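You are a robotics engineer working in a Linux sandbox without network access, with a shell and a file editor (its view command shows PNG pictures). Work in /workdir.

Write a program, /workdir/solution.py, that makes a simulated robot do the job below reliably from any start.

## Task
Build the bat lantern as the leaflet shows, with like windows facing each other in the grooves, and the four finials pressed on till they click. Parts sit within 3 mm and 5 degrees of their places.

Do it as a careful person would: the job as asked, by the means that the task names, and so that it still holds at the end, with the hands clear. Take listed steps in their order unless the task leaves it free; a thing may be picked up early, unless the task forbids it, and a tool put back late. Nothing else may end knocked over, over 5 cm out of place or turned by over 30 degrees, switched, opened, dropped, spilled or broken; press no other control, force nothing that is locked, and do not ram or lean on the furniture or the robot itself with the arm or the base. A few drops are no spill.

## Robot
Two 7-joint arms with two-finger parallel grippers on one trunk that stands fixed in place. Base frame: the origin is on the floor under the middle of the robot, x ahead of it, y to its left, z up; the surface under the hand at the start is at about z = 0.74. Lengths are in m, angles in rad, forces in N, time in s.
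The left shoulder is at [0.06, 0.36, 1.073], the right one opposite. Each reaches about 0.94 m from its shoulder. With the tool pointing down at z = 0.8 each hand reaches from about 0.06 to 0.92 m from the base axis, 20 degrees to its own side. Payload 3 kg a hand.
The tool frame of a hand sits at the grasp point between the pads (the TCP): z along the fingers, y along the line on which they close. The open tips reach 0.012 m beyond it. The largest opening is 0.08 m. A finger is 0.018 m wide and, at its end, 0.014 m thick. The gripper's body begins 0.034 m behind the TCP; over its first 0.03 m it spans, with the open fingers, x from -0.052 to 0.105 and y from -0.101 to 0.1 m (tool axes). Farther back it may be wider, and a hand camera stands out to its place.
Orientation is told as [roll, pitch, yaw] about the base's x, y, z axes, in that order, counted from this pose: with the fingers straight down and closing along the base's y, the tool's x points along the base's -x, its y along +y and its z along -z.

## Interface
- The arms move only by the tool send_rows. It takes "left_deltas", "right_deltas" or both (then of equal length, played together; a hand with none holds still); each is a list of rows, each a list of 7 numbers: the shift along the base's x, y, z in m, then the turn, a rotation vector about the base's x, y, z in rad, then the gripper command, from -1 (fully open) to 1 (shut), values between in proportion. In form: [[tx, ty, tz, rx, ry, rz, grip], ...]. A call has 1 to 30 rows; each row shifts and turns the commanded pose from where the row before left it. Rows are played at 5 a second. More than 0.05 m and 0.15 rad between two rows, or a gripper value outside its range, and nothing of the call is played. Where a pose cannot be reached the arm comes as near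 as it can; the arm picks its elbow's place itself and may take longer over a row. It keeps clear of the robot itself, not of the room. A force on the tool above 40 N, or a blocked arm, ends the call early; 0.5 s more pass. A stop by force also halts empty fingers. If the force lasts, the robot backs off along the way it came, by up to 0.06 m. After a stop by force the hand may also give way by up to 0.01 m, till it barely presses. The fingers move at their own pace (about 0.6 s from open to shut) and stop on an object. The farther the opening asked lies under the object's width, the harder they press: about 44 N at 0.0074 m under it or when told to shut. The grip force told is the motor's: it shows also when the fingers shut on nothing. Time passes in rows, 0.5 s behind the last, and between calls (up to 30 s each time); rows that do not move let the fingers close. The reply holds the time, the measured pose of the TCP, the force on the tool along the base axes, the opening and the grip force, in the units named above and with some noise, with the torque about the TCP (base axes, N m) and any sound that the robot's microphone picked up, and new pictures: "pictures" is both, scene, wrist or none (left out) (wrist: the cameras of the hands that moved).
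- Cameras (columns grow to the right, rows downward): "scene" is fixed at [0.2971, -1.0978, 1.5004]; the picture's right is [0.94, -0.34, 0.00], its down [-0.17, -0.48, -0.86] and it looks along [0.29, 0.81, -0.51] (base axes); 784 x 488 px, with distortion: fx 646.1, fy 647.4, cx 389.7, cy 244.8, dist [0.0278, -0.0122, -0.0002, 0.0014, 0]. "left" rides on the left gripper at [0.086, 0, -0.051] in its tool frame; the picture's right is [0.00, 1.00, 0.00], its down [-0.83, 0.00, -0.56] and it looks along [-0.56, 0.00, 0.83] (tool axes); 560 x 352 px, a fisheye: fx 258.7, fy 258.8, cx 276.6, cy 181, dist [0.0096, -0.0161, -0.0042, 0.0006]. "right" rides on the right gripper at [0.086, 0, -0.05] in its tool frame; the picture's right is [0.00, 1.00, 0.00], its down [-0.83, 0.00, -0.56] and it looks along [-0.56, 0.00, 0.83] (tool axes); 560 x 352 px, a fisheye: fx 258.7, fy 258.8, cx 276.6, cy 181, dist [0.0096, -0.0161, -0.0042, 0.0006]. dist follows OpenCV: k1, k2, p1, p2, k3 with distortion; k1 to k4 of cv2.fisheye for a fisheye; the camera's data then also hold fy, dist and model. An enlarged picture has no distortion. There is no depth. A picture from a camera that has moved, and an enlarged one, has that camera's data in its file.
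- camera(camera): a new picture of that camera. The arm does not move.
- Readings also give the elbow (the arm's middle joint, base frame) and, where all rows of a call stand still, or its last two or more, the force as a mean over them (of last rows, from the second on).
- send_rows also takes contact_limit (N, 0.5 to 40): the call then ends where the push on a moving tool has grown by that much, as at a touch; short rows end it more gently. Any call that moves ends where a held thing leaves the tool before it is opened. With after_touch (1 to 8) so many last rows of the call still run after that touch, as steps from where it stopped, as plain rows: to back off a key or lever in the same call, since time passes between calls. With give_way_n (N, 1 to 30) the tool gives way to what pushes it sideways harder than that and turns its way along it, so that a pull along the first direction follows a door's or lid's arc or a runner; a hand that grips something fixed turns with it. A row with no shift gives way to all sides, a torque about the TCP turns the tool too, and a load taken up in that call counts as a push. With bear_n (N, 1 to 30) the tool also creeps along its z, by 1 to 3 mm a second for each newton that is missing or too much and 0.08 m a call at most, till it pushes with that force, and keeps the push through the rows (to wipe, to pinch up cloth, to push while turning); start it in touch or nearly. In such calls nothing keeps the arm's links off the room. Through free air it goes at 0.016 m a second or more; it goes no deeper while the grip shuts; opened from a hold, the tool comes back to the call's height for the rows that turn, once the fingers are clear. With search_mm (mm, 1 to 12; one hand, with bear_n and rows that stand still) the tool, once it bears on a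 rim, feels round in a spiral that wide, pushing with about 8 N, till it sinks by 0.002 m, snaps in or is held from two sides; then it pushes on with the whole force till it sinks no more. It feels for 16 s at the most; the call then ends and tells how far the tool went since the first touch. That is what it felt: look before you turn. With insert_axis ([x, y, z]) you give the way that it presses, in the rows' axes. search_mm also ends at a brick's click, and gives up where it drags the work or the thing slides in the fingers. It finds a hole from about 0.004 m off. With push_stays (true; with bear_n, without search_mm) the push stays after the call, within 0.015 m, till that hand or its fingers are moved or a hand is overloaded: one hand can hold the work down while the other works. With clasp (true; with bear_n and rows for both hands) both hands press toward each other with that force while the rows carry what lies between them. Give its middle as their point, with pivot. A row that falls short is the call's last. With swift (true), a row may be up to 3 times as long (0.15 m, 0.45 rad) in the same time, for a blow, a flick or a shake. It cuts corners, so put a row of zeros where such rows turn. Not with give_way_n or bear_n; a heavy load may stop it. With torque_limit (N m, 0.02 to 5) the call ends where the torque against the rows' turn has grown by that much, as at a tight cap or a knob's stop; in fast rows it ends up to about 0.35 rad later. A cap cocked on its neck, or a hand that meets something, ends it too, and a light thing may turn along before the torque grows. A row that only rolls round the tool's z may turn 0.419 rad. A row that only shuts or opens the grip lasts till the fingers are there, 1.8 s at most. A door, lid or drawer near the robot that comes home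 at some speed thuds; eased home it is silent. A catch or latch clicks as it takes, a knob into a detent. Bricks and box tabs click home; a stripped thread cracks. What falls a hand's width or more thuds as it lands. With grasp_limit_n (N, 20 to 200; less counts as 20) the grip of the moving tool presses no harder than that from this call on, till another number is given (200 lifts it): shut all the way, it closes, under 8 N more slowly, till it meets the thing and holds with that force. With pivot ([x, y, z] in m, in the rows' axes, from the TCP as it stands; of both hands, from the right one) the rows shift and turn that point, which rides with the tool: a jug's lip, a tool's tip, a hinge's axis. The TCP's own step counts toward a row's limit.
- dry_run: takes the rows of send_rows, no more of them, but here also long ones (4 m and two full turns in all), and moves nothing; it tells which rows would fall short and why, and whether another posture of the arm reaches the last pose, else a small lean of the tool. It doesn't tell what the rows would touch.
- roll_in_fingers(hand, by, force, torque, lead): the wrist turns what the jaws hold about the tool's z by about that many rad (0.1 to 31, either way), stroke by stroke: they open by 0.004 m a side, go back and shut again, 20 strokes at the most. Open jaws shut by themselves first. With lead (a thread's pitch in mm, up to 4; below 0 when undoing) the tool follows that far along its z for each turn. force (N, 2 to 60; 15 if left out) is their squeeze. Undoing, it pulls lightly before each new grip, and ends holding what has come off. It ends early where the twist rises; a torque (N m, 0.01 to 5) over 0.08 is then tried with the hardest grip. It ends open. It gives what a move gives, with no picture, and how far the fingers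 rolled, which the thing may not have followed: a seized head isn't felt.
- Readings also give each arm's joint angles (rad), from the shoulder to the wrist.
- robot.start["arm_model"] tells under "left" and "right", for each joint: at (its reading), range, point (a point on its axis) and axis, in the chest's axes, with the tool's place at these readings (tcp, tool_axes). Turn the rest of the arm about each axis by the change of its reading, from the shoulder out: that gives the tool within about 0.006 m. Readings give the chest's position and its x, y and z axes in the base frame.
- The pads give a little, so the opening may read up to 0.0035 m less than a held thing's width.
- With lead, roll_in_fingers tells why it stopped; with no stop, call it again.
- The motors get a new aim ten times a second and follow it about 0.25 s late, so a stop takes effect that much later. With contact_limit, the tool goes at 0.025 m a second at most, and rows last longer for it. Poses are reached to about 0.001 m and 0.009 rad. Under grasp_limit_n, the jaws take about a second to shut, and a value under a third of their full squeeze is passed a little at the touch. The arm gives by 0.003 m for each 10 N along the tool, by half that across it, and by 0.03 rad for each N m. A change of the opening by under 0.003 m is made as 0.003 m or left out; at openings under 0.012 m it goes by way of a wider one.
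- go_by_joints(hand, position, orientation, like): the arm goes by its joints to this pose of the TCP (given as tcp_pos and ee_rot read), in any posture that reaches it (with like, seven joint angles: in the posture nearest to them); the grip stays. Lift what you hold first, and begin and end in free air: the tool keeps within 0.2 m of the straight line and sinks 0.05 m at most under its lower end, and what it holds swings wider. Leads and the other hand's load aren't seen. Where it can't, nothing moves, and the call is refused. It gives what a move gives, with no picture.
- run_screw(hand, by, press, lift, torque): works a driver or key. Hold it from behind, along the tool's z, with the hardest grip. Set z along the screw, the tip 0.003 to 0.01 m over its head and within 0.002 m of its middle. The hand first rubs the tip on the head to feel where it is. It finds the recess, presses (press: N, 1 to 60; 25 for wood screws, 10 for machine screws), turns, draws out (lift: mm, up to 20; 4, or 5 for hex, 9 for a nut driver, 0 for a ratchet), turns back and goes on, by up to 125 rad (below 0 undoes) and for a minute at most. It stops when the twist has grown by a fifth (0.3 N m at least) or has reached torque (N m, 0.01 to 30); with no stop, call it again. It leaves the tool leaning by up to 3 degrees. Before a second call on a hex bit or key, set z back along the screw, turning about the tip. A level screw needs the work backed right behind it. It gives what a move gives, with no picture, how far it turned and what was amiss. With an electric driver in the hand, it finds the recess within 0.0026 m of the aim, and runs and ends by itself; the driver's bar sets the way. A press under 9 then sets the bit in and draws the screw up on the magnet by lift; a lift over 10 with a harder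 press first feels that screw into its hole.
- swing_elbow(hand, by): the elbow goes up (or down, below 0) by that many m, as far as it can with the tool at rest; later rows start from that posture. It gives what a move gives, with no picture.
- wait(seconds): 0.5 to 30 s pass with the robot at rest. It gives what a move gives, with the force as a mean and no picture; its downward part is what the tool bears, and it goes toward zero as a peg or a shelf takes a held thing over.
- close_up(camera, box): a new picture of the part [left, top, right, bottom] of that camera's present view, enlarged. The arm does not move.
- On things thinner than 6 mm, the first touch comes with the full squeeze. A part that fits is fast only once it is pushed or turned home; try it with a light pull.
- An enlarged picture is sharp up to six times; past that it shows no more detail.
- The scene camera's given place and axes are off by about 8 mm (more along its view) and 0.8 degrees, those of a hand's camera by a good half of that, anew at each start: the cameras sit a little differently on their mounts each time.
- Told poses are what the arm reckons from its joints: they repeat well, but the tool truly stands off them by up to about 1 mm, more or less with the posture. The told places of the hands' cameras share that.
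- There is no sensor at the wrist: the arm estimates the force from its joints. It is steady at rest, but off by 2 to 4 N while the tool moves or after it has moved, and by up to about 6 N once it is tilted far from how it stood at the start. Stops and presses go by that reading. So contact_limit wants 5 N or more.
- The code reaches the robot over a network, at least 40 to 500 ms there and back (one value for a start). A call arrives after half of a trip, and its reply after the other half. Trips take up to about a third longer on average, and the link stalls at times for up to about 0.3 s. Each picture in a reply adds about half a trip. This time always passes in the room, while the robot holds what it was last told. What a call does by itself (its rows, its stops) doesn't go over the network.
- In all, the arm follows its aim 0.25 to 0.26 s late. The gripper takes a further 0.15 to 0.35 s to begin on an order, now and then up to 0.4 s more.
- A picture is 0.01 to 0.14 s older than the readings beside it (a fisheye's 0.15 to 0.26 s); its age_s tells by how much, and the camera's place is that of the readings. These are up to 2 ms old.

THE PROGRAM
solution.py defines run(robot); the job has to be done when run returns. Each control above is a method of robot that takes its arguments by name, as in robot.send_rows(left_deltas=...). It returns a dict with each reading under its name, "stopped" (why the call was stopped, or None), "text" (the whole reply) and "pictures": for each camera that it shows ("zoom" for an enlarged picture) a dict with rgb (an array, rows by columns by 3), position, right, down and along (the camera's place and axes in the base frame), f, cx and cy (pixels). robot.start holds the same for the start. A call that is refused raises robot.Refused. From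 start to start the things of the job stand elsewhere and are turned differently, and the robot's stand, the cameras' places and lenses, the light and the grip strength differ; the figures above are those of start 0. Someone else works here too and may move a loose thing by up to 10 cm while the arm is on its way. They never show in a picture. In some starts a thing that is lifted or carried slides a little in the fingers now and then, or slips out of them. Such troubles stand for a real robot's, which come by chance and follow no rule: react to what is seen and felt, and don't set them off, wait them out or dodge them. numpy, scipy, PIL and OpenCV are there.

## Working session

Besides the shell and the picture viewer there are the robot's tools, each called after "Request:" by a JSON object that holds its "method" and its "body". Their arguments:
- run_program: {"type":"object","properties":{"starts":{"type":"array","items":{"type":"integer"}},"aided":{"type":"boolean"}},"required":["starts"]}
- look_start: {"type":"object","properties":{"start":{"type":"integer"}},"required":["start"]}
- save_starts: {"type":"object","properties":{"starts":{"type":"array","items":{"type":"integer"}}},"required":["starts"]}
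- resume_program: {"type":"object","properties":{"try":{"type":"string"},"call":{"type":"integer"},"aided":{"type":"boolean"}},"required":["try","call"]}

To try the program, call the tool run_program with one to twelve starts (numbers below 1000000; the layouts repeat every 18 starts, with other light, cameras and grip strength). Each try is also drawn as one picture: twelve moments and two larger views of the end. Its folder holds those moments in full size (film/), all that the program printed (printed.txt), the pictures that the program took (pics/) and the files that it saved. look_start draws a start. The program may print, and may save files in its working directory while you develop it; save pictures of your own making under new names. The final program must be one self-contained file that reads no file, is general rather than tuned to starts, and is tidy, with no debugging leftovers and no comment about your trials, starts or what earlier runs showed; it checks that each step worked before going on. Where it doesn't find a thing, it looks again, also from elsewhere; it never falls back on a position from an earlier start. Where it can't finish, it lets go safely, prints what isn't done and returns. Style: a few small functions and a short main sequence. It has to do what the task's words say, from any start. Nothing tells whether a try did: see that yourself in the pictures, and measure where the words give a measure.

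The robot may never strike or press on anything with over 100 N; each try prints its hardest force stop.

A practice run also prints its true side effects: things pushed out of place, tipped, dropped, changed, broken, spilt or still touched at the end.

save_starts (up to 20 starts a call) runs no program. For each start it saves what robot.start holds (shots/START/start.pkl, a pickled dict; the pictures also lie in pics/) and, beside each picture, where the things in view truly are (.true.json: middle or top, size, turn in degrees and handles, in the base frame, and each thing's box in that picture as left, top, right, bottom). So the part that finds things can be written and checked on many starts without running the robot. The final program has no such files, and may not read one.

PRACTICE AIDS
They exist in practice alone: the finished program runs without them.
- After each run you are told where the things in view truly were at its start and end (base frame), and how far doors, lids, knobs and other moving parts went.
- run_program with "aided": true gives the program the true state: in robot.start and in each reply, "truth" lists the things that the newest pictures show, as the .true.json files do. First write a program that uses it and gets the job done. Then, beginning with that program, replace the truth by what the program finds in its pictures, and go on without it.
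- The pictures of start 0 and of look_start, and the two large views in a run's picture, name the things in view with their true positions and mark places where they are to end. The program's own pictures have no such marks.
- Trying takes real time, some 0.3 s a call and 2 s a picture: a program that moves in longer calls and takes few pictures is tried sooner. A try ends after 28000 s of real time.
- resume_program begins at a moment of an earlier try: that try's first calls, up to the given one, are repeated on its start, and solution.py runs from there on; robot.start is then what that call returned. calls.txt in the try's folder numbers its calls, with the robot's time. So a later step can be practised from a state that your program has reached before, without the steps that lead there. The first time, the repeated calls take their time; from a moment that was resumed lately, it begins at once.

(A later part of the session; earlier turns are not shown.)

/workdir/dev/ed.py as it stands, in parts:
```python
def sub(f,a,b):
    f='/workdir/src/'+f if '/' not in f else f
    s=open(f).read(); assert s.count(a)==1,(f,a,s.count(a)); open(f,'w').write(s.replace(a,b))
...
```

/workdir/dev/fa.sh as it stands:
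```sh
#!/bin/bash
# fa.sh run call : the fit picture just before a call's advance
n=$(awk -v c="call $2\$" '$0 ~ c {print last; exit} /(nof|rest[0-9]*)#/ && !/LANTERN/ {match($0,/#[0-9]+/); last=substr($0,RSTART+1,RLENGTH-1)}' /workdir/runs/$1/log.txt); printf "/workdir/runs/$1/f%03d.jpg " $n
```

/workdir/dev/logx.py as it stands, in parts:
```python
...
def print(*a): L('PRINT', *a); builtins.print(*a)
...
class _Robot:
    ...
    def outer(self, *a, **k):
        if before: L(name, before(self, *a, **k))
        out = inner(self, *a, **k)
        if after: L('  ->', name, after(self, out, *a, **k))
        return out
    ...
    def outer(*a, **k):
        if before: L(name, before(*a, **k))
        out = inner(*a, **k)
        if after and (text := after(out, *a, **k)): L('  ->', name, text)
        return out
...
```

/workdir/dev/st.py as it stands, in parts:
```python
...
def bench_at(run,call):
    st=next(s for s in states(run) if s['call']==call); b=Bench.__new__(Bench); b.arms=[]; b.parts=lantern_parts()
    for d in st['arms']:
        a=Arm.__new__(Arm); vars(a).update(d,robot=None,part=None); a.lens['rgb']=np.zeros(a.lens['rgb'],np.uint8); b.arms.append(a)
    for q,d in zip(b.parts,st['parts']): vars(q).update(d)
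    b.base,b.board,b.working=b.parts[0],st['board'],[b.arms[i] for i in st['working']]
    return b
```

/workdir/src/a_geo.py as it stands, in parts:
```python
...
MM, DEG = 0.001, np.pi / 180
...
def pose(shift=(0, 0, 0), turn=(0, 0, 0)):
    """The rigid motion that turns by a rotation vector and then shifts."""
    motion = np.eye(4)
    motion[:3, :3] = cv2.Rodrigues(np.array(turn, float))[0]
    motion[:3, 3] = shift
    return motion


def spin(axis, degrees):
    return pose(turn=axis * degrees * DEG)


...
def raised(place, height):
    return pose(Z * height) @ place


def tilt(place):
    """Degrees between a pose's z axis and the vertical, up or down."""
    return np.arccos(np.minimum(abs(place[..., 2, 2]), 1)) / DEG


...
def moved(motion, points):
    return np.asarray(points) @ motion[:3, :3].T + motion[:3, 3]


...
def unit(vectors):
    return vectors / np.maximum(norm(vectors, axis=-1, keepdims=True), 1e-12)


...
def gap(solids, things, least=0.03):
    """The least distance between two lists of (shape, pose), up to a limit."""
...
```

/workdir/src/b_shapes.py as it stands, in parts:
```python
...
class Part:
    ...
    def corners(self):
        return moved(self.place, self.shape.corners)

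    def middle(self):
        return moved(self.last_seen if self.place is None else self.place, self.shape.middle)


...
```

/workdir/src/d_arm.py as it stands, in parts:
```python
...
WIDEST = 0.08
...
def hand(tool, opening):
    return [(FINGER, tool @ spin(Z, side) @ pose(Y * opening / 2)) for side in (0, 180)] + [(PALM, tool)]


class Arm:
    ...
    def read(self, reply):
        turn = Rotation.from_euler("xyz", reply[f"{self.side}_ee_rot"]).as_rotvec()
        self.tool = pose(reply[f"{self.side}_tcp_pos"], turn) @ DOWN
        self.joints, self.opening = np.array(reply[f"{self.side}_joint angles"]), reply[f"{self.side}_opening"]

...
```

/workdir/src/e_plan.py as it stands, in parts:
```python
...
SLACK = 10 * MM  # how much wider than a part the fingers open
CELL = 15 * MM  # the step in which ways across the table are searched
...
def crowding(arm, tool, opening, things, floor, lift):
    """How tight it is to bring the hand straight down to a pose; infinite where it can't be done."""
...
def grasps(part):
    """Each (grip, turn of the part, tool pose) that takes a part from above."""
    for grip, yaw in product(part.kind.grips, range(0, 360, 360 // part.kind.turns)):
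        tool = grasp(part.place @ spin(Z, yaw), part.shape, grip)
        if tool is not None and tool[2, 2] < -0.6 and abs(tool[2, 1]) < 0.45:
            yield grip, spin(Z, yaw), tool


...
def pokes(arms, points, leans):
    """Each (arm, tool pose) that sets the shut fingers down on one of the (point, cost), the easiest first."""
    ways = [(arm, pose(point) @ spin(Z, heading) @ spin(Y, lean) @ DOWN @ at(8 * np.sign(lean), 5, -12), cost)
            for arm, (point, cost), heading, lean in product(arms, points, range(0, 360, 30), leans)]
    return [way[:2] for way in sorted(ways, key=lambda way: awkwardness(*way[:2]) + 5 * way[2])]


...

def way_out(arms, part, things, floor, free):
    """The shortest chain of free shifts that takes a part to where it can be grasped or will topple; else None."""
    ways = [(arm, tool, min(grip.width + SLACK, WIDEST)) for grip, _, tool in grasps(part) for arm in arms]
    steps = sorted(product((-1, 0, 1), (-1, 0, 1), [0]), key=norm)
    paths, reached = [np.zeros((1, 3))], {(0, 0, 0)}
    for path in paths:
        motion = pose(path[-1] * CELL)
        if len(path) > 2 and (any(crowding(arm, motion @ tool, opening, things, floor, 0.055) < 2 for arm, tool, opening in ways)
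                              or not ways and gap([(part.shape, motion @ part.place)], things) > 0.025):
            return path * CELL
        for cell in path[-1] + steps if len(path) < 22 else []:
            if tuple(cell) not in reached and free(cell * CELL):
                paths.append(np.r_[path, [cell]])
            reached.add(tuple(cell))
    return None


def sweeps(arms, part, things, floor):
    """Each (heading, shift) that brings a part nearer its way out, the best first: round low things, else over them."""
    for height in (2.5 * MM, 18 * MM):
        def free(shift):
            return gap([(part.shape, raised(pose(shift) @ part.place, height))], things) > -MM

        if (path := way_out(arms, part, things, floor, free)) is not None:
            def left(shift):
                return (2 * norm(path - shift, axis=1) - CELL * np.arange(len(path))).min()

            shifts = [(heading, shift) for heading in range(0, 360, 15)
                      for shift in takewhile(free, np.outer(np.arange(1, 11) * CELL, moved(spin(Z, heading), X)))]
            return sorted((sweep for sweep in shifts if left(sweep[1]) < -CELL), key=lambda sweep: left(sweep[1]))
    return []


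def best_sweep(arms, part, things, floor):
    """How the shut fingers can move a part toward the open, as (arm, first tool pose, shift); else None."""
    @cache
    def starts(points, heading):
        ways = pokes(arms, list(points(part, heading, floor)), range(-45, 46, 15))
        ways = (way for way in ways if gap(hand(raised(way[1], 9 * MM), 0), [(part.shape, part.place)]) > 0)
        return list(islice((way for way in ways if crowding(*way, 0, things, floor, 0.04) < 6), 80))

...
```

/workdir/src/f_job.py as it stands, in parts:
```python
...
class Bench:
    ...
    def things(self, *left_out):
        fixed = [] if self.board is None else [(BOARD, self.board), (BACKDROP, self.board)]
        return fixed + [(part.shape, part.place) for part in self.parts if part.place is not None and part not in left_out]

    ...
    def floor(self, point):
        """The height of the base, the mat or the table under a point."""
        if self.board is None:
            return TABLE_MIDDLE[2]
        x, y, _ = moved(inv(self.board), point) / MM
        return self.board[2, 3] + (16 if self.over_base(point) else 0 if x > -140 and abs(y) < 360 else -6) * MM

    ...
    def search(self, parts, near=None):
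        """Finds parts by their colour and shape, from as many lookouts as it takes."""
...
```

```bash
cd /workdir && cat src/c_see.py; cat /tmp/t5.py; cat /tmp/t6.py; cat dev/st.py; cat dev/mk.sh; cat dev/drop.py; cat /tmp/cfg.py; cat dev/resume.py
```

```text
# ---------------------------------------------------------------- seeing

class View:
    """A picture with the place of its camera, and what is known to block the sight in it."""

    def __init__(self, picture, mount=np.eye(4), screens=()):
        self.lens, self.screens = picture, list(screens)
        axes = np.column_stack([picture[axis] for axis in ("right", "down", "along")])
        self.told = pose(picture["position"], Rotation.from_matrix(axes).as_rotvec())
        self.camera = self.told @ mount
        self.light = cv2.GaussianBlur((np.asarray(picture["rgb"], np.float32) / 255) ** 2.2, (0, 0), 0.8) + 0.001
        self.size = np.array(self.light.shape[1::-1])
        self.cache = {}

    def pixels(self, points, camera=None):
        return lens_pixels(self.lens, moved(inv(self.camera if camera is None else camera), points))

    def sees(self, points, things):
        """Which points lie in the picture and behind none of the things, given as (shape, pose)."""
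        pixels, eye = self.pixels(points), self.camera[:3, 3]
        seen = ((pixels > 4) & (pixels < self.size - 5)).all(1)
        rays = unit(points - eye)
        seen &= rays @ self.camera[:3, 2] > 0.5
        for shape, place in self.screens + list(things):
            middle = moved(place, shape.middle) - eye
            near = seen & (norm(np.cross(rays, middle), axis=1) < shape.radius)
            if near.any():
                seen[near] = ~shape.hides(moved(inv(place), points[near]), moved(inv(place), eye))
        return seen

    def edge_maps(self, blur):
        """For eight directions across an edge, how surely there is such an edge at each pixel."""
        if blur not in self.cache:
            smooth = cv2.GaussianBlur(16 * self.light ** 0.25, (0, 0), blur / 2)
            slope_x, slope_y = (cv2.Sobel(smooth, -1, *order, scale=(1 + blur) / 12) for order in ((1, 0), (0, 1)))
            xx, xy, yy = (np.einsum("ijk,ijk->ij", *pair) for pair in
                          ((slope_x, slope_x), (slope_x, slope_y), (slope_y, slope_y)))
            maps = []
            for angle in np.arange(8) * np.pi / 8:
                across = xx * np.cos(angle) ** 2 + xy * np.sin(2 * angle) + yy * np.sin(angle) ** 2
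                sureness = (across / (xx + yy + 0.05)) ** 4
                maps.append(cv2.GaussianBlur(sureness.astype(np.float32), (0, 0), blur / 2))
            self.cache[blur] = np.array(maps)
        return self.cache[blur]


def lens_pixels(lens, points):
    """Where points, given in a camera's own axes, fall in its picture."""
    flat = points[..., :2] / np.maximum(points[..., 2:], 1e-4)
    if lens.get("model") == "fisheye":
        angle = np.arctan(norm(flat, axis=-1, keepdims=True))
        flat = unit(flat) * angle * np.polyval([*lens["dist"][::-1], 1], angle ** 2)
    elif "dist" in lens:
        flat = flat * np.polyval([lens["dist"][1], lens["dist"][0], 1], (flat ** 2).sum(-1, keepdims=True))
    return flat * (lens["f"], lens.get("fy", lens["f"])) + (lens["cx"], lens["cy"])


def sample(image, pixels):
    return cv2.remap(image, np.asarray(pixels, np.float32), None, cv2.INTER_LINEAR, borderMode=cv2.BORDER_REPLICATE)


def outline(view, shape, place, others, frame):
    """The shape's visible edge points: pixels, directions across, and pixel motion per step of the frame."""
    facing = np.einsum("ijk,ik->ij", shape.normals, unit(moved(inv(place), view.camera[:3, 3]) - shape.points))
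    chosen = np.flatnonzero((facing.min(1) * facing.max(1) < 0) | shape.drawn & (facing.max(1) > 0.12))
    hiders = [(shape, place), *others] if len(shape.bodies) > 1 else others
    chosen = chosen[view.sees(moved(place, shape.points[chosen]), hiders)]
    points = moved(place, shape.points[chosen])
    pixels = view.pixels(points)
    slopes = np.stack([view.pixels(points + 1e-5 * axis) - pixels for axis in (X, Y, Z)], axis=2) / 1e-5
    along = np.einsum("ijk,ik->ij", slopes, shape.tangents[chosen] @ place[:3, :3].T)
    turning = np.cross((points - frame[:3, 3])[:, None], slopes)
    motion = np.concatenate([slopes @ frame[:3, :3], turning @ frame[:3, :3]], axis=2)
    return pixels, unit(along[:, ::-1] * (1, -1)), motion, chosen


def edge_offsets(view, pixels, across, reach):
    """How far across each edge point the picture's edge lies, and how distinct it is (0 to 1)."""
    steps = np.arange(-reach - 1, reach + 1.01, 0.5)
    line = pixels[:, None] + steps[:, None] * across[:, None]
    along = across[:, None, ::-1] * (1, -1)
    profile = sum(sample(view.light, line + side * along) for side in (-1, 0, 1)) / 3
    slope = norm((profile[:, 2:] - profile[:, :-2]) / profile.mean(1, keepdims=True) ** 0.7, axis=2)
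    before, peak, after = slope[:, :-2], slope[:, 1:-1], slope[:, 2:]
    merit = peak * ((peak >= before) & (peak > after)) * np.exp(-(steps[2:-2] / reach) ** 2)
    best = (np.arange(len(pixels)), merit.argmax(1))
    fine = 0.25 * (after - before)[best] / np.maximum((2 * peak - before - after)[best], 1e-6)
    return steps[2:-2][best[1]] + fine.clip(-0.5, 0.5), merit[best] ** 2 / (merit[best] ** 2 + 0.025 ** 2)


def nudged(place, frame, step):
    return frame @ pose(step[:3], step[3:]) @ inv(frame) @ place


def rough_fit(shape, guess, views, spread, others, frame):
    """A random search, narrowed round by round, for the step that lays most edges on the pictures' edges."""
    step, cloud = np.zeros(6), RANDOM.normal(size=(1500, 6)) * spread
    for blur in (5, 5, 3, 3, 1.5):
        matches = [np.zeros((1, len(cloud)))]
        for view in views:
            pixels, across, motion, _ = outline(view, shape, nudged(guess, frame, step), others, frame)
            few = RANDOM.permutation(len(pixels))[:300]
            spots = (pixels[few, :, None] + motion[few] @ cloud.T).round().astype(int)
            direction = np.round(np.arctan2(across[few, 1], across[few, 0]) / np.pi * 8).astype(int) % 8
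            matches.append(view.edge_maps(blur)[direction[:, None], spots[:, 1].clip(0, view.size[1] - 1),
                                                spots[:, 0].clip(0, view.size[0] - 1)])
        scores = np.concatenate(matches).mean(0) - 0.008 * (((step + cloud) / spread) ** 2).sum(1)
        leaders = cloud[np.argsort(-scores)[:30]]
        step, leaders = step + leaders[0], leaders - leaders[0]
        cloud = np.r_[leaders, np.repeat(leaders, 20, 0) + RANDOM.normal(size=(600, 6)) * spread * blur / 20]
    return step


def fit(shape, guess, views, spread, others=(), frame=None):
    """The pose near the guess that matches the pictures best, and the share of its edges that show in them.

    The spread tells how far off the guess may be, in mm and degrees along the axes of the frame.
    """
    frame = pose(guess[:3, 3]) if frame is None else frame
    spread = np.array(spread) * np.repeat([MM, DEG], 3)
    step, shares = rough_fit(shape, guess, views, spread, others, frame), [0]
    for reach in (5, 4, 3, 3, 2, 2, 2):
        normal, pull, shares = np.diag(spread ** -2), -step / spread ** 2, []
        for view in views:
            pixels, across, motion, _ = outline(view, shape, nudged(guess, frame, step), others, frame)
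            if len(pixels) > 10:
                offsets, sureness = edge_offsets(view, pixels, across, reach)
                slopes = np.einsum("ij,ijk->ik", across, motion)
                weights = sureness * (1 - (offsets / reach) ** 2).clip(0) ** 2 * min(4, 150 / len(pixels))
                normal, pull = normal + slopes.T * weights @ slopes, pull + slopes.T * weights @ offsets
                shares += list(sureness * (abs(offsets) < 1.2))
        step = step + np.linalg.solve(normal, pull)
    place = nudged(guess, frame, step)
    return place, np.mean(shares or [0]) * (lowest([(shape, place)]) > TABLE_MIDDLE[2] - 0.012)


def best_fit(fits):
    return max(fits, key=lambda found: found[1])


def fit_near_or_far(shape, guess, views, near, far, others, frame=None):
    """Fits with a small spread, and with a large one where that matches clearly better."""
    fits = [fit(shape, guess, views, near, others, frame)]
    fits += [fit(shape, guess, views, far, others, frame) for _ in range(2) if fits[0][1] < 0.85]
    best = best_fit(fits)
    return best if best[1] > fits[0][1] + 0.06 else fits[0]


def fit_part(shape, guess, views, near, far, others, frame=None):
    """Fits a part. A fallen post or window is also tried slid along and end for end: its long edges match either way."""
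    place, share = fit_near_or_far(shape, guess, views, near, far, others, frame)
    if shape not in (POST, BAT, STAR) or tilt(place) < 30:
        return place, share
    ends = [place, place @ at(0, 0, 110 if shape is POST else 90) @ spin(X, 180)]
    return best_fit(fit(shape, end, views, (0.6, 0.6, 10, 0.6, 0.6, 1), others, end @ pose(shape.middle)) for end in ends * 3)


def tints(view, points):
    """The colours at points, as logarithms of red over green, green over blue, and green."""
    red, green, blue = np.moveaxis(np.log(sample(view.light, view.pixels(points))), -1, 0)
    return np.stack([red - green, green - blue, green], -1)


def table_field(view, things, height):
    """A grid of points over the table, and which of them the camera sees well."""
    field = np.stack(np.meshgrid(np.arange(0.3, 1.05, 0.002), np.arange(-0.6, 0.65, 0.002), [height]), -1)[:, :, 0]
    rays = unit(field - view.camera[:3, 3])
    seen = view.sees(field.reshape(-1, 3), things).reshape(field.shape[:2])
    return field, seen & (rays[..., 2] < -0.55) & (rays @ view.camera[:3, 2] > 0.65)


def mat_tint(view, height):
    """The mat's colour in this camera: it is the least red of the large areas."""
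    field, seen = table_field(view, [], height)
    colours = tints(view, field)[seen]
    low, high = np.percentile(colours[:, 0], [4, 16])
    return np.median(colours[(colours[:, 0] > low) & (colours[:, 0] < high)], axis=0)


def coloured(view, kind, points, mat):
    """Which points show a kind's colour rather than that of the mat, the wood or another kind."""
    palette = [kind.tint, (0, 0, 0), (0, 0, -1), (0.49, 0.51, 0.3), (0.49, 0.51, -0.7)] + [k.tint for k in KINDS.values()]
    colours = tints(view, points) - mat
    return np.argmin([norm((colours - tint) * (1, 1, 0.3), axis=-1) for tint in palette], axis=0) == 0


def colour_spots(view, kind, things, height, mat):
    """Points of a level plane where the picture shows a kind's colour and none of the known things."""
    field, seen = table_field(view, things, height)
    mask = (seen & coloured(view, kind, field, mat)).astype(np.uint8)
    for operation in (cv2.MORPH_OPEN, cv2.MORPH_CLOSE):
        mask = cv2.morphologyEx(mask, operation, np.ones((3, 3)))
    count, labels = cv2.connectedComponents(mask)
    spots = [field[labels == label] for label in range(1, count)]
    face = np.prod(np.sort(2 * kind.shape.half)[1:]) / 0.002 ** 2
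    return [spot.mean(0) for spot in sorted(spots, key=len, reverse=True) if 0.1 * face < len(spot) < 6 * face]


def rests_at(view, kind, spot, floor, tumbled=False):
    """Poses in which a part could stand or lie at a spot of a picture; for one that has tumbled, lean there."""
    eye, shape = view.camera[:3, 3], kind.shape
    leaning = [spin(X, lean) @ spin(Z, roll) for lean in range(20, 180, 25) for roll in range(0, 360 // kind.turns, 45)]
    for rest in leaning if tumbled else kind.rests:
        for yaw in range(0, 360 if tilt(rest) > 1 else 360 // kind.turns, 30):
            guess = spin(Z, yaw) @ rest @ pose(-shape.middle)
            height = floor - lowest([(shape, guess)])
            yield pose(eye + (spot - eye) * (height - eye[2]) / (spot[2] - eye[2])) @ guess


def best_guess(shape, guesses, views, things):
    """The fit that matches the pictures best, from any of several rough guesses, and how well it matches."""
    def about(place):
        return pose(moved(place, shape.middle))

    fits = [fit(shape, guess, views[:1], (6, 6, 1.5, 5, 5, 10), things, about(guess)) for guess in guesses]
    fits = [fit_part(shape, place, views, (2, 2, 1.5, 4, 4, 3), (7, 7, 10, 10, 10, 5), things, about(place))
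            for place, _ in sorted(fits, key=lambda found: -found[1])[:3]]
    return best_fit(fits)


def grounded(shape, place, view, floor):
    """A pose that all but rests on the floor, set level if it is a lying finial's and slid along the line of sight."""
    if shape is FINIAL and tilt(place) > 80:
        place = nudged(place, pose(moved(place, shape.middle)), np.r_[0, 0, 0, np.cross(Z, place[:3, 2]) * place[2, 2]])
    rise, ray = floor - lowest([(shape, place)]), place[:3, 3] - view.camera[:3, 3]
    return pose(ray * rise / ray[2]) @ place if -5 * MM < -rise < 3 * MM else place
import os; os.environ['OMP_NUM_THREADS']=os.environ['OPENBLAS_NUM_THREADS']='1'
exec(open('/workdir/dev/st.py').read())
def settle(b,p):
    p.last_seen,place=p.place,p.place; p.place=None; p.place=b.sunk(p)
    if gap([(p.shape,p.place)],b.things(p))>0.002 and abs(p.place[2,1])<0.999:
        n=p.place[:3,1]*np.sign(p.place[2,1]); ax=np.cross(n,Z); R=pose(turn=unit(ax)*np.arccos(n[2]))@p.place; c=p.middle(); c[2]=b.floor(c); Q=resting(p.shape,R,c)
        if gap([(p.shape,raised(Q,MM))],b.things(p))>0: p.place=Q
def one(a):
    run,call,i=a; b=bench_at(run,call); p=b.parts[i]; out=[]; t0=time.time()
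    for k in range(7):
        th=b.things(p); pl=plan_for(b,p,True,th)
        if pl is None:
            w=best_sweep(b.arms,p,th,b.floor(p.middle()))
            if w is None: out.append('NONE'); break
            top=gap(hand(w[1],0),[(p.shape,p.place)])<0; out.append('T'*int(top)+'sw%d,h%d'%(tilt(w[1]),(lowest(hand(w[1],0)[:2])-b.floor(p.middle()))*1e3)+str(np.round(w[2][:2]*1000).astype(int))); p.place=pose((w[2]-0.012*unit(w[2]))*(0.3 if top else 1))@p.place; settle(b,p); continue
        out.append(desc(p,pl))
        if pl.seats: break
        p.grasps.append(grasp(p.place@pl.turn,p.shape,pl.grip)); p.place=pl.goal
    return '%s %d %.0fs '%(run[-2:],call,time.time()-t0)+' '.join(out)
import re
jobs=[('018_start41',339,6)]
for s,calls in {36:[186],38:[181,247,330],39:[238,351],41:[537,881,924],42:[377,667],43:[281],44:[320,399,494],45:[251,473,570],47:[302,335]}.items():
    txt=open(f'/workdir/runs/018_start{s}/log.txt').read()
    jobs+=[(f'018_start{s}',c,int(re.search(r'#(\d+) try \d+ call %d\n'%c,txt).group(1))) for c in calls]
from multiprocessing import Pool
with Pool(2) as pool:
    for r in pool.imap(one,jobs): print(r,flush=True)
exec(open('/tmp/t5.py').read().split("def one")[0])
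import re
def px(b,p): q=moved(inv(b.board),p)[...,:2]*1000; return np.round(np.stack([400-q[...,1],260-q[...,0]],-1)*0.8).astype(np.int32)
def poly(im,b,shape,P,c,t=1): cv2.polylines(im,[cv2.convexHull(px(b,moved(P,shape.corners)))],True,c,t)
def one(a):
    run,call,i=a; b=bench_at(run,call); p=b.parts[i]; im=np.full((440,660,3),255,np.uint8)
    for s,P in b.things(p):
        if s in (BOARD,BACKDROP):
            for q in px(b,moved(P,s.points[s.points[:,2]<0.02])): cv2.circle(im,tuple(q.tolist()),1,(120,120,120),-1)
        else: poly(im,b,s,P,(0,0,0))
    cols=[(0,0,255),(0,140,255),(0,200,0),(255,0,0),(255,0,255),(200,200,0)]
    for k in range(6):
        poly(im,b,p.shape,p.place,cols[k],2)
        th=b.things(p); pl=plan_for(b,p,True,th)
        if pl: break
        w=best_sweep(b.arms,p,th,b.floor(p.middle()))
        if w is None: break
        top=gap(hand(w[1],0),[(p.shape,p.place)])<0
        cv2.arrowedLine(im,tuple(px(b,w[1][:3,3]).tolist()),tuple(px(b,w[1][:3,3]+w[2]).tolist()),cols[k],1 if top else 2)
        p.place=pose((w[2]-0.01*unit(w[2]))*(0.3 if top else 1))@p.place; settle(b,p)
    cv2.putText(im,f'{run} {call}',(5,15),0,0.5,(0,0,0)); return im
jobs=[]
for s,calls in {38:[247],39:[351],43:[281],44:[320,494],45:[251]}.items():
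    txt=open(f'/workdir/runs/018_start{s}/log.txt').read()
    jobs+=[(f'018_start{s}',c,int(re.search(r'#(\d+) try \d+ call %d\n'%c,txt).group(1))) for c in calls]
from multiprocessing import Pool
with Pool(2) as pool: grid(pool.map(one,jobs,1),'/tmp/m.png',2)
exec(open('/workdir/dev/p1.py').read().split("if __name__")[0])
def states(run):
    f=open(f'/workdir/runs/{run}/states.pkl','rb')
    while True:
        try: yield pickle.load(f)
        except EOFError: return
def bench_at(run,call):
    st=next(s for s in states(run) if s['call']==call); b=Bench.__new__(Bench); b.arms=[]; b.parts=lantern_parts()
    for d in st['arms']:
        a=Arm.__new__(Arm); vars(a).update(d,robot=None,part=None); a.lens['rgb']=np.zeros(a.lens['rgb'],np.uint8); b.arms.append(a)
    for q,d in zip(b.parts,st['parts']): vars(q).update(d)
    b.base,b.board,b.working=b.parts[0],st['board'],[b.arms[i] for i in st['working']]
    return b
#!/bin/bash
# mk.sh [suffix files]
cd /workdir; cat src/[a-f]_*.py "$@" > solution.py; python3 -c "import ast;ast.parse(open('solution.py').read())"; wc -l solution.py

# ======== dev harness: lets go of chosen parts on the way, to practise the recovery
_DR = dict(rnd=None, done=set())
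_hplay = Arm.play
def _dropping(self, waypoints, stride=0.04, rests=1, **options):
    if _DR['rnd'] is None: _DR['rnd'] = np.random.default_rng(int(abs(self.robot.start['left_tcp_pos'][0]) * 1e4 + abs(self.robot.start['right_tcp_pos'][1]) * 1e7) + _DROP_SEED)
    rnd, part = _DR['rnd'], self.part
    if part and id(part) not in _DR['done'] and traceback.extract_stack()[-2].name == 'travel':
        _DR['done'].add(id(part))
        if rnd.uniform() < _DROP.get(part.kind.name, 0):
            pts = np.array([self.tool[:3, 3]] + [w[:3, 3] for w in waypoints]); cum = np.r_[0, np.cumsum(norm(np.diff(pts, axis=0), axis=1))]
            s = rnd.uniform(0.03, 1) * cum[-1]; k = np.searchsorted(cum, s) - 1
            a = ([self.tool] + list(waypoints))[k]; st = step_between(a, waypoints[k]) * (s - cum[k]) / (cum[k + 1] - cum[k])
            last = pose(turn=st[3:]) @ a; last[:3, 3] = a[:3, 3] + st[:3]
            _hplay(self, list(waypoints[:k]) + [last], stride, 0)
            self.part, part.last_seen = None, self.tool @ self.hold
            self.set_opening(self.width + 0.012)
            L('DROPPED', part.kind.name, _show(part.last_seen), 'frac %.2f' % (s / cum[-1]))
            raise Trouble(f"the {part.kind.name} was let fall")
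    return _hplay(self, waypoints, stride, rests, **options)
Arm.play = _dropping
_DROP_SEED = 2
_DROP = {'bat window': 0.4, 'star window': 0.4}
_next = next_part
def next_part(bench):
    part, due = _next(bench)
    return (None, False) if part and due and part.shape is FRAME else (part, due)
def shut_in_later(bench, part): return False
# resume.py run call -> writes solution.py that goes on from that state
import sys,pickle,base64,subprocess
run,call=sys.argv[1],int(sys.argv[2]); f=open(f'/workdir/runs/{run}/states.pkl','rb')
while True:
    st=pickle.load(f)
    if st['call']==call: break
open('/tmp/res.py','w').write(f'''
import base64
_ST = pickle.loads(base64.b64decode({base64.b64encode(pickle.dumps(st))!r}))
_S['calls'] = _ST['call']
def _init(self, robot):
    self.robot, self.arms, self.parts = robot, [], lantern_parts()
    for d in _ST['arms']:
        a = Arm.__new__(Arm); vars(a).update(d, robot=robot, part=None); a.lens['rgb'] = np.zeros(a.lens['rgb'], np.uint8); self.arms.append(a)
    for q, d in zip(self.parts, _ST['parts']): vars(q).update(d)
    self.base, self.board, self.working = self.parts[0], _ST['board'], [self.arms[i] for i in _ST['working']]
Bench.__init__ = _init
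''')
subprocess.run(['/workdir/dev/mk.sh','dev/logx.py','/tmp/res.py']+sys.argv[3:])
```

```bash
cd /workdir && cat dev/ed.py && cat > /tmp/e.py <<'EOF'
exec(open('/workdir/dev/ed.py').read())
s=open('src/e_plan.py').read()
i=s.index('def way_out(')
s=s[:i]+'''def way_out(arms, part, things, floor, free):
    """The shortest chain of free shifts that takes a part to where it can be grasped or will topple; else None."""
    ways = [(arm, tool, min(grip.width + SLACK, WIDEST)) for grip, _, tool in grasps(part) for arm in arms]
    steps = sorted(product((-1, 0, 1), (-1, 0, 1), [0]), key=norm)
    paths, reached = [np.zeros((1, 3))], {(0, 0, 0)}
    for path in paths:
        motion = pose(path[-1] * CELL)
        takeable = (crowding(arm, motion @ tool, opening, things, floor, 0.055) < 2 for arm, tool, opening in ways)
        if len(path) > 2 and (any(takeable) if ways else gap([(part.shape, motion @ part.place)], things) > 0.025):
            return path * CELL
        for cell in path[-1] + steps if len(path) < 22 else []:
            if tuple(cell) not in reached and free(cell * CELL):
                paths.append(np.r_[path, [cell]])
            reached.add(tuple(cell))
    return None


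def sweeps(arms, part, things, floor):
    """Lists of (heading, shift), the best first: toward a way out round low things or over them, then toward more room."""
    def room(shift, height):
        return gap([(part.shape, raised(pose(shift) @ part.place, height))], things, 0.05)

    for height in (2.5 * MM, 18 * MM):
        def free(shift):
            return room(shift, height) > -MM

        shifts = [(heading, shift) for heading in range(0, 360, 15)
                  for shift in takewhile(free, np.outer(np.arange(1, 11) * CELL, moved(spin(Z, heading), X)))]
        if (path := way_out(arms, part, things, floor, free)) is not None:
            yield ranked(shifts, lambda shift: (CELL * np.arange(len(path)) - 2 * norm(path - shift, axis=1)).max() - CELL)
    yield ranked(shifts, lambda shift: room(shift, 0) - room(0 * Z, 0) - norm(shift) / 20)


def ranked(shifts, gain):
    """The (heading, shift) that gain something, the best first."""
    gains = np.array([gain(shift) for _, shift in shifts])
    return [shifts[index] for index in np.argsort(-gains) if gains[index] > 0]


def best_sweep(arms, part, things, floor):
    """How the shut fingers can move a part toward the open, as (arm, first tool pose, shift); else None."""
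    @cache
    def starts(points, heading):
        ways = pokes(arms, list(points(part, heading, floor)), range(-45, 46, 15))
        ways = (way for way in ways if gap(hand(raised(way[1], 9 * MM), 0), [(part.shape, part.place)]) > 0)
        return list(islice((way for way in ways if crowding(*way, 0, things, floor, 0.04) < 6), 80))

    for shifts in sweeps(arms, part, things, floor):
        for points, (heading, shift) in product((points_behind, points_on), shifts):
            shift = shift + CELL * unit(shift)
            for arm, tool in starts(points, heading * (points is points_behind)):
                if all(crowding(arm, pose(shift * share) @ tool, 0, things, floor, 0.04) < 6 for share in (1, 0.5, 0.25, 0.75)):
                    return arm, tool, shift
    return None
'''
open('src/e_plan.py','w').write(s)
EOF
python3 /tmp/e.py; head -30 dev/p1.py; time python3 /tmp/t5.py
```

```text
def sub(f,a,b):
    f='/workdir/src/'+f if '/' not in f else f
    s=open(f).read(); assert s.count(a)==1,(f,a,s.count(a)); open(f,'w').write(s.replace(a,b))
def between(f,a,b,new):
    f='/workdir/src/'+f if '/' not in f else f
    s=open(f).read(); assert s.count(a)==1,(f,a,s.count(a)); i=s.index(a); j=s.index(b,i+1) if b else len(s); open(f,'w').write(s[:i]+new+s[j:])
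exec(open('/workdir/dev/vis.py').read())
class Fake: pass
def truth_of(s):
    seen=[]
    for c in ('scene','left','right'):
        j=json.load(open(f'/workdir/shots/{s}/pics/000_{c}.true.json')); j=j if isinstance(j,list) else j.get('things',j)
        for t in j:
            if not any(norm(np.subtract(t['centre'],u['centre']))<0.003 for u in seen): seen.append(t)
    return seen
def bench_of(s,rand=None):
    r=Fake(); r.start=pickle.load(open(f'/workdir/shots/{s}/start.pkl','rb')); b=Bench(r); T=truth_of(s)
    t=[t for t in T if t['name']=='lantern base'][0]
    b.board=pose([*t['centre'][:2],0.746],Z*(t['yaw']+90)*DEG); b.base.place=b.board; b.base.seated=True
    for p in b.parts:
        if p.holder is not None: p.place=b.board@p.holder
    for n,k in (('pillar candle','candle'),('finial','finial'),('lantern roof','roof')):
        for t,p in zip([t for t in T if t['name']==n],[p for p in b.parts if p.kind.name==k]):
            R=spin(Z,t['yaw']-90 if rand is None else rand.uniform(0,360))@LYING if t['tilt']>45 else spin(Z,t['yaw'])
            P=pose([*t['centre'][:2],0])@R@pose(-p.shape.middle); p.place=raised(P,b.floor(P[:3,3])-lowest([(p.shape,P)]))
    return b
def desc(part,pl):
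    tool=grasp(part.place@pl.turn,part.shape,pl.grip); put=pl.goal@inv(part.place@pl.turn)@tool
    f=lambda t: '%d/%d'%(np.arctan2(-t[1,0],-t[0,0])/DEG,np.copysign(tilt(t),t[2,0]))
    return f"{part.kind.name[:3]}{'E' if pl.grip.width>.06 else ''}:{pl.arm.side[0]}{f(tool)}>{f(put)}{'' if pl.seats else '*'}({pl.cost:.1f})"
if __name__=='__main__':
  for s in map(int,sys.argv[1:]):
    b=bench_of(s); out=[]; t0=time.time()
    for p in b.parts:
        if p.place is None: p.seated=True; out.append('-'+p.kind.name[:3])
    while (pd:=next_part(b))[0] and pd[0].tries<4:
41 339 0s batE:l-179/-14>-179/74(20.1)
36 186 19s NONE
38 181 10s NONE
38 247 17s Tsw14,h15[ 16 -58] sw29,h15[-45   0] batE:r-39/-22>0/-14*(32.6) batE:l0/45>-7/-45(13.8)
38 330 7s sw14,h13[23 39] batE:r142/-7>0/-14*(28.7) batE:l179/45>-7/-45(12.6)
39 238 8s sw30,h16[-117 -117] sw0,h13[-38 -65] staE:r-113/45>89/-45(12.0)
39 351 75s sw29,h-2[  0 -60] Tsw29,h3[-39 -23] Tsw29,h3[-39 -23] staE:r-120/45>90/-45(13.5)
41 537 2s sw0,h80[23 39] batE:l-19/-5>0/0(4.5)
41 881 46s Tsw44,h22[-42  42] sw30,h-2[29  8] sw30,h41[-159   43] sw0,h42[-105    0] batE:l-152/-30>-179/59(13.0)
41 924 22s sw30,h-2[43 12] sw29,h-2[-72  19] sw0,h-2[45  0] batE:l-159/-15>-179/74(16.5)
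42 377 6s sw44,h12[-165    0] staE:l-173/45>-93/-45(11.8)
42 667 2s sw0,h13[ -27 -101] staE:r49/0>180/0*(30.2) staE:l0/45>-93/-45(11.0)
43 281 7s sw0,h13[   0 -165] sw0,h13[   0 -135] staE:r88/29>92/-60(12.6)
44 320 6s sw0,h13[   0 -105] sw0,h13[ 65 -38] staE:r91/-14>0/-14*(27.1) staE:l0/29>-87/-59(15.0)
44 399 5s Tsw0,h13[-39 -23] staE:r73/-5>0/-14*(31.0) staE:l0/29>-87/-59(15.0)
44 494 29s sw14,h-2[ 0 90] sw0,h-2[ 0 45] Tsw14,h0[-45   0] Tsw0,h0[-22  39] Tsw0,h0[-39  22] staE:l76/-14>0/-14*(29.7) staE:r0/29>92/-59(12.2)
45 251 22s Tsw14,h31[-52  30] sw14,h31[-143   82] Tsw14,h31[-130   75] Tsw14,h31[-87  23] Tsw14,h31[-75   0] sw14,h-2[-45   0] batE:l-112/0>0/0*(31.4)
45 473 1s NONE
45 570 11s NONE
47 302 24s sw0,h81[ 32 -32] staE:r99/-8>87/-14(5.6)
47 335 40s sw30,h57[-21 -21] Tsw14,h58[-130   75] sw14,h58[-116  -31] staE:r167/45>87/-45(12.2)
real	3m13.226s
user	5m55.099s
sys	0m0.103s
```

```bash
cd /workdir && cat > /tmp/t7.py <<'EOF'
exec(open('/tmp/t5.py').read().split("def one")[0])
import re
for s,c in ((45,473),(45,570)):
    run=f'018_start{s}'; txt=open(f'/workdir/runs/{run}/log.txt').read()
    i=int(re.search(r'#(\d+) try \d+ call %d\n'%c,txt).group(1))
    b=bench_at(run,c); p=b.parts[i]; th=b.things(p)
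    print(p.kind.name, np.round(moved(inv(b.board),p.corners())*1000), tilt(p.place), gap([(p.shape,p.place)],th))
    for q in b.parts:
        if q is not p and q.place is not None: 
            g=gap([(p.shape,p.place)],[(q.shape,q.place)])
            if g<0.03: print('  ',q.kind.name,round(g*1000,1),q.seated)
    print([len(x) for x in sweeps(b.arms,p,th,b.floor(p.middle()))], len(list(grasps(p))))
EOF
python3 /tmp/t7.py; dev/fa.sh 018_start45 473
```

```text
star window [[ 139. -105.    0.]
 [ 174.  -22.    1.]
 [ 140. -106.    3.]
 [ 175.  -23.    4.]
 [ 138.  -87.    3.]
 [ 161.  -35.    4.]
 [ 139.  -87.    4.]
 [ 161.  -35.    5.]
 [ 136.  -90.    4.]
 [ 161.  -31.    4.]
 [ 136.  -90.    4.]
 [ 162.  -31.    5.]
 [ 132.  -92.    4.]
 [ 160.  -27.    5.]
 [ 132.  -92.    5.]
 [ 160.  -27.    6.]
 [ 128.  -91.    5.]
 [ 157.  -24.    6.]
 [ 128.  -91.    6.]
 [ 157.  -24.    7.]
 [ 145.  -51.    6.]
 [ 145.  -51.    7.]
 [ 131.  -68.    7.]
 [ 131.  -68.    8.]
 [ 133.  -55.    8.]
 [ 133.  -55.    9.]
 [ 133.  -46.    9.]
 [ 134.  -46.   10.]
 [ 123.  -57.   10.]
 [ 134.  -32.   10.]
 [ 124.  -58.   11.]
 [ 134.  -33.   12.]
 [ 125.  -42.   11.]
 [ 125.  -42.   13.]
 [ 119.  -49.   12.]
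 [ 119.  -49.   13.]
 [ 111.  -60.   13.]
 [ 111.  -60.   14.]
 [ 113.  -38.   15.]
 [ 113.  -38.   16.]
 [  96.  -78.   14.]
 [ 124.  -11.   15.]
 [  96.  -78.   15.]
 [ 125.  -11.   16.]
 [  93.  -75.   16.]
 [ 120.  -10.   16.]
 [  93.  -75.   16.]
 [ 121.  -10.   17.]
 [  91.  -71.   16.]
 [ 117.  -12.   17.]
 [  92.  -71.   17.]
 [ 117.  -12.   18.]
 [  92.  -67.   17.]
 [ 114.  -15.   17.]
 [  92.  -67.   17.]
 [ 114.  -15.   18.]
 [  78.  -79.   18.]
 [ 113.    4.   18.]
 [  78.  -80.   20.]
 [ 114.    3.   21.]] 89.38211191868933 0.0035841198612235337
   base 22.2 True
   post 29.0 True
   finial 4.9 False
[0] 0
star window [[  98. -162.    8.]
 [  15. -126.   12.]
 [  98. -162.   11.]
 [  16. -126.   15.]
 [  79. -163.   10.]
 [  27. -141.   13.]
 [  79. -163.   11.]
 [  27. -141.   13.]
 [  83. -166.   10.]
 [  23. -140.   13.]
 [  83. -166.   11.]
 [  23. -140.   14.]
 [  84. -170.   10.]
 [  19. -141.   13.]
 [  84. -170.   11.]
 [  19. -141.   14.]
 [  84. -174.   10.]
 [  17. -145.   13.]
 [  84. -174.   11.]
 [  17. -145.   14.]
 [  44. -157.   11.]
 [  44. -157.   13.]
 [  61. -171.   11.]
 [  61. -171.   12.]
 [  47. -169.   11.]
 [  47. -169.   13.]
 [  38. -168.   12.]
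 [  38. -168.   13.]
 [  50. -179.   11.]
 [  25. -168.   12.]
 [  50. -179.   13.]
 [  25. -168.   14.]
 [  34. -177.   12.]
 [  34. -177.   13.]
 [  41. -183.   12.]
 [  41. -183.   13.]
 [  52. -192.   11.]
 [  52. -192.   13.]
 [  30. -189.   12.]
 [  30. -189.   14.]
 [  69. -207.   10.]
 [   2. -178.   14.]
 [  69. -207.   11.]
 [   3. -178.   15.]
 [  67. -210.   11.]
 [   2. -182.   14.]
 [  67. -210.   11.]
 [   2. -182.   15.]
 [  63. -212.   11.]
 [   3. -186.   14.]
 [  63. -212.   12.]
 [   3. -186.   15.]
 [  59. -211.   11.]
 [   7. -188.   14.]
 [  59. -211.   12.]
 [   7. -188.   14.]
 [  71. -225.    9.]
 [ -12. -190.   13.]
 [  71. -225.   12.]
 [ -12. -190.   16.]] 87.38091891605634 -0.0016095330603414768
   top frame -1.6 False
[1, 1, 3] 56
/workdir/runs/018_start45/f236.jpg 
```

```bash
cd /workdir && cat > /tmp/e.py <<'EOF'
exec(open('/workdir/dev/ed.py').read())
sub('e_plan.py',"things) > 0.025):","things) > 0.015):")
sub('e_plan.py',"yield ranked(shifts, lambda shift: room(shift, 0) - room(0 * Z, 0) - norm(shift) / 20)","yield ranked(shifts, lambda shift: 0.02 + room(shift, 0) - abs(norm(shift) - 0.05) / 10)")
EOF
python3 /tmp/e.py; time python3 /tmp/t5.py
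```

```text
41 339 1s batE:l-179/-14>-179/74(20.1)
36 186 325s Tsw14,h15[-30 -52] Tsw14,h15[-30 -52] sw44,h14[-32  32] Tsw14,h15[-23 -39] Tsw14,h15[26 15] sw30,h13[26 15] Tsw14,h15[-30 -52]
38 181 208s sw29,h13[15 26] sw14,h13[29  8] NONE
38 247 17s Tsw14,h15[ 16 -58] sw29,h15[-45   0] batE:r-39/-22>0/-14*(32.6) batE:l0/45>-7/-45(13.8)
38 330 7s sw14,h13[23 39] batE:r142/-7>0/-14*(28.7) batE:l179/45>-7/-45(12.6)
39 238 6s sw14,h16[-75   0] staE:r-113/45>89/-45(12.2)
39 351 73s sw29,h-2[  0 -60] Tsw29,h3[-39 -23] Tsw29,h3[-39 -23] staE:r-120/45>90/-45(13.5)
41 537 2s sw0,h80[23 39] batE:l-19/-5>0/0(4.5)
41 881 27s Tsw44,h22[65 37] Tsw44,h22[52 30] Tsw44,h22[39 22] sw30,h-2[75  0] sw14,h-2[  0 -45] batE:l-152/15>0/14*(31.3) batE:r0/-30>-179/59(13.1)
41 924 20s sw30,h-2[43 12] sw29,h-2[-72  19] sw0,h-2[45  0] batE:l-159/-15>-179/74(16.5)
42 377 5s sw44,h12[-150    0] staE:l-173/45>-93/-45(11.8)
42 667 6s sw0,h13[-19 -72] sw0,h13[-117 -117] sw14,h13[  0 -45] staE:r-130/44>86/-45(11.9)
43 281 6s sw0,h13[  0 -90] sw0,h13[ 53 -53] staE:r88/0>0/0*(26.0) staE:r0/29>92/-59(12.2)
44 320 24s sw0,h13[  0 105] sw14,h13[-42  42] sw0,h-2[ 0 60] sw14,h-2[-19 -72] staE:r91/-14>0/-14*(31.1) staE:l0/29>-87/-59(15.0)
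44 399 5s Tsw0,h13[-39 -23] staE:r73/-5>0/-14*(31.0) staE:l0/29>-87/-59(15.0)
44 494 27s sw14,h-2[ 0 90] sw0,h-2[ 0 45] Tsw14,h0[-45   0] Tsw0,h0[-22  39] Tsw0,h0[-39  22] staE:l76/-14>0/-14*(29.7) staE:r0/29>92/-59(12.2)
45 251 39s Tsw14,h17[23 87] sw29,h30[ 0 45] sw29,h13[23 39] sw29,h30[53 91] sw0,h31[ 0 60] sw0,h31[ 0 45] Tsw0,h0[-30  52]
45 473 128s sw14,h-2[-23 -39] Tsw29,h8[-53 -53] sw29,h13[-64 -64] sw14,h13[-60   0] sw0,h-2[19 72] sw44,h12[-105    0] sw44,h12[-143   82]
45 570 12s sw0,h-2[  0 -60] staE:r151/42>0/45*(40.5) staE:r0/29>82/-59(13.7)
47 302 21s sw0,h81[ 32 -32] staE:r99/-8>87/-14(5.6)
47 335 31s sw14,h58[ 39 -23] sw44,h57[   0 -150] sw0,h58[-39 -23] Tsw0,h0[  0 -45] sw14,h-2[-39 -23] staE:r167/0>0/0*(30.0) staE:r0/14>87/-75(15.2)
real	8m33.577s
user	16m24.791s
sys	0m0.196s
```

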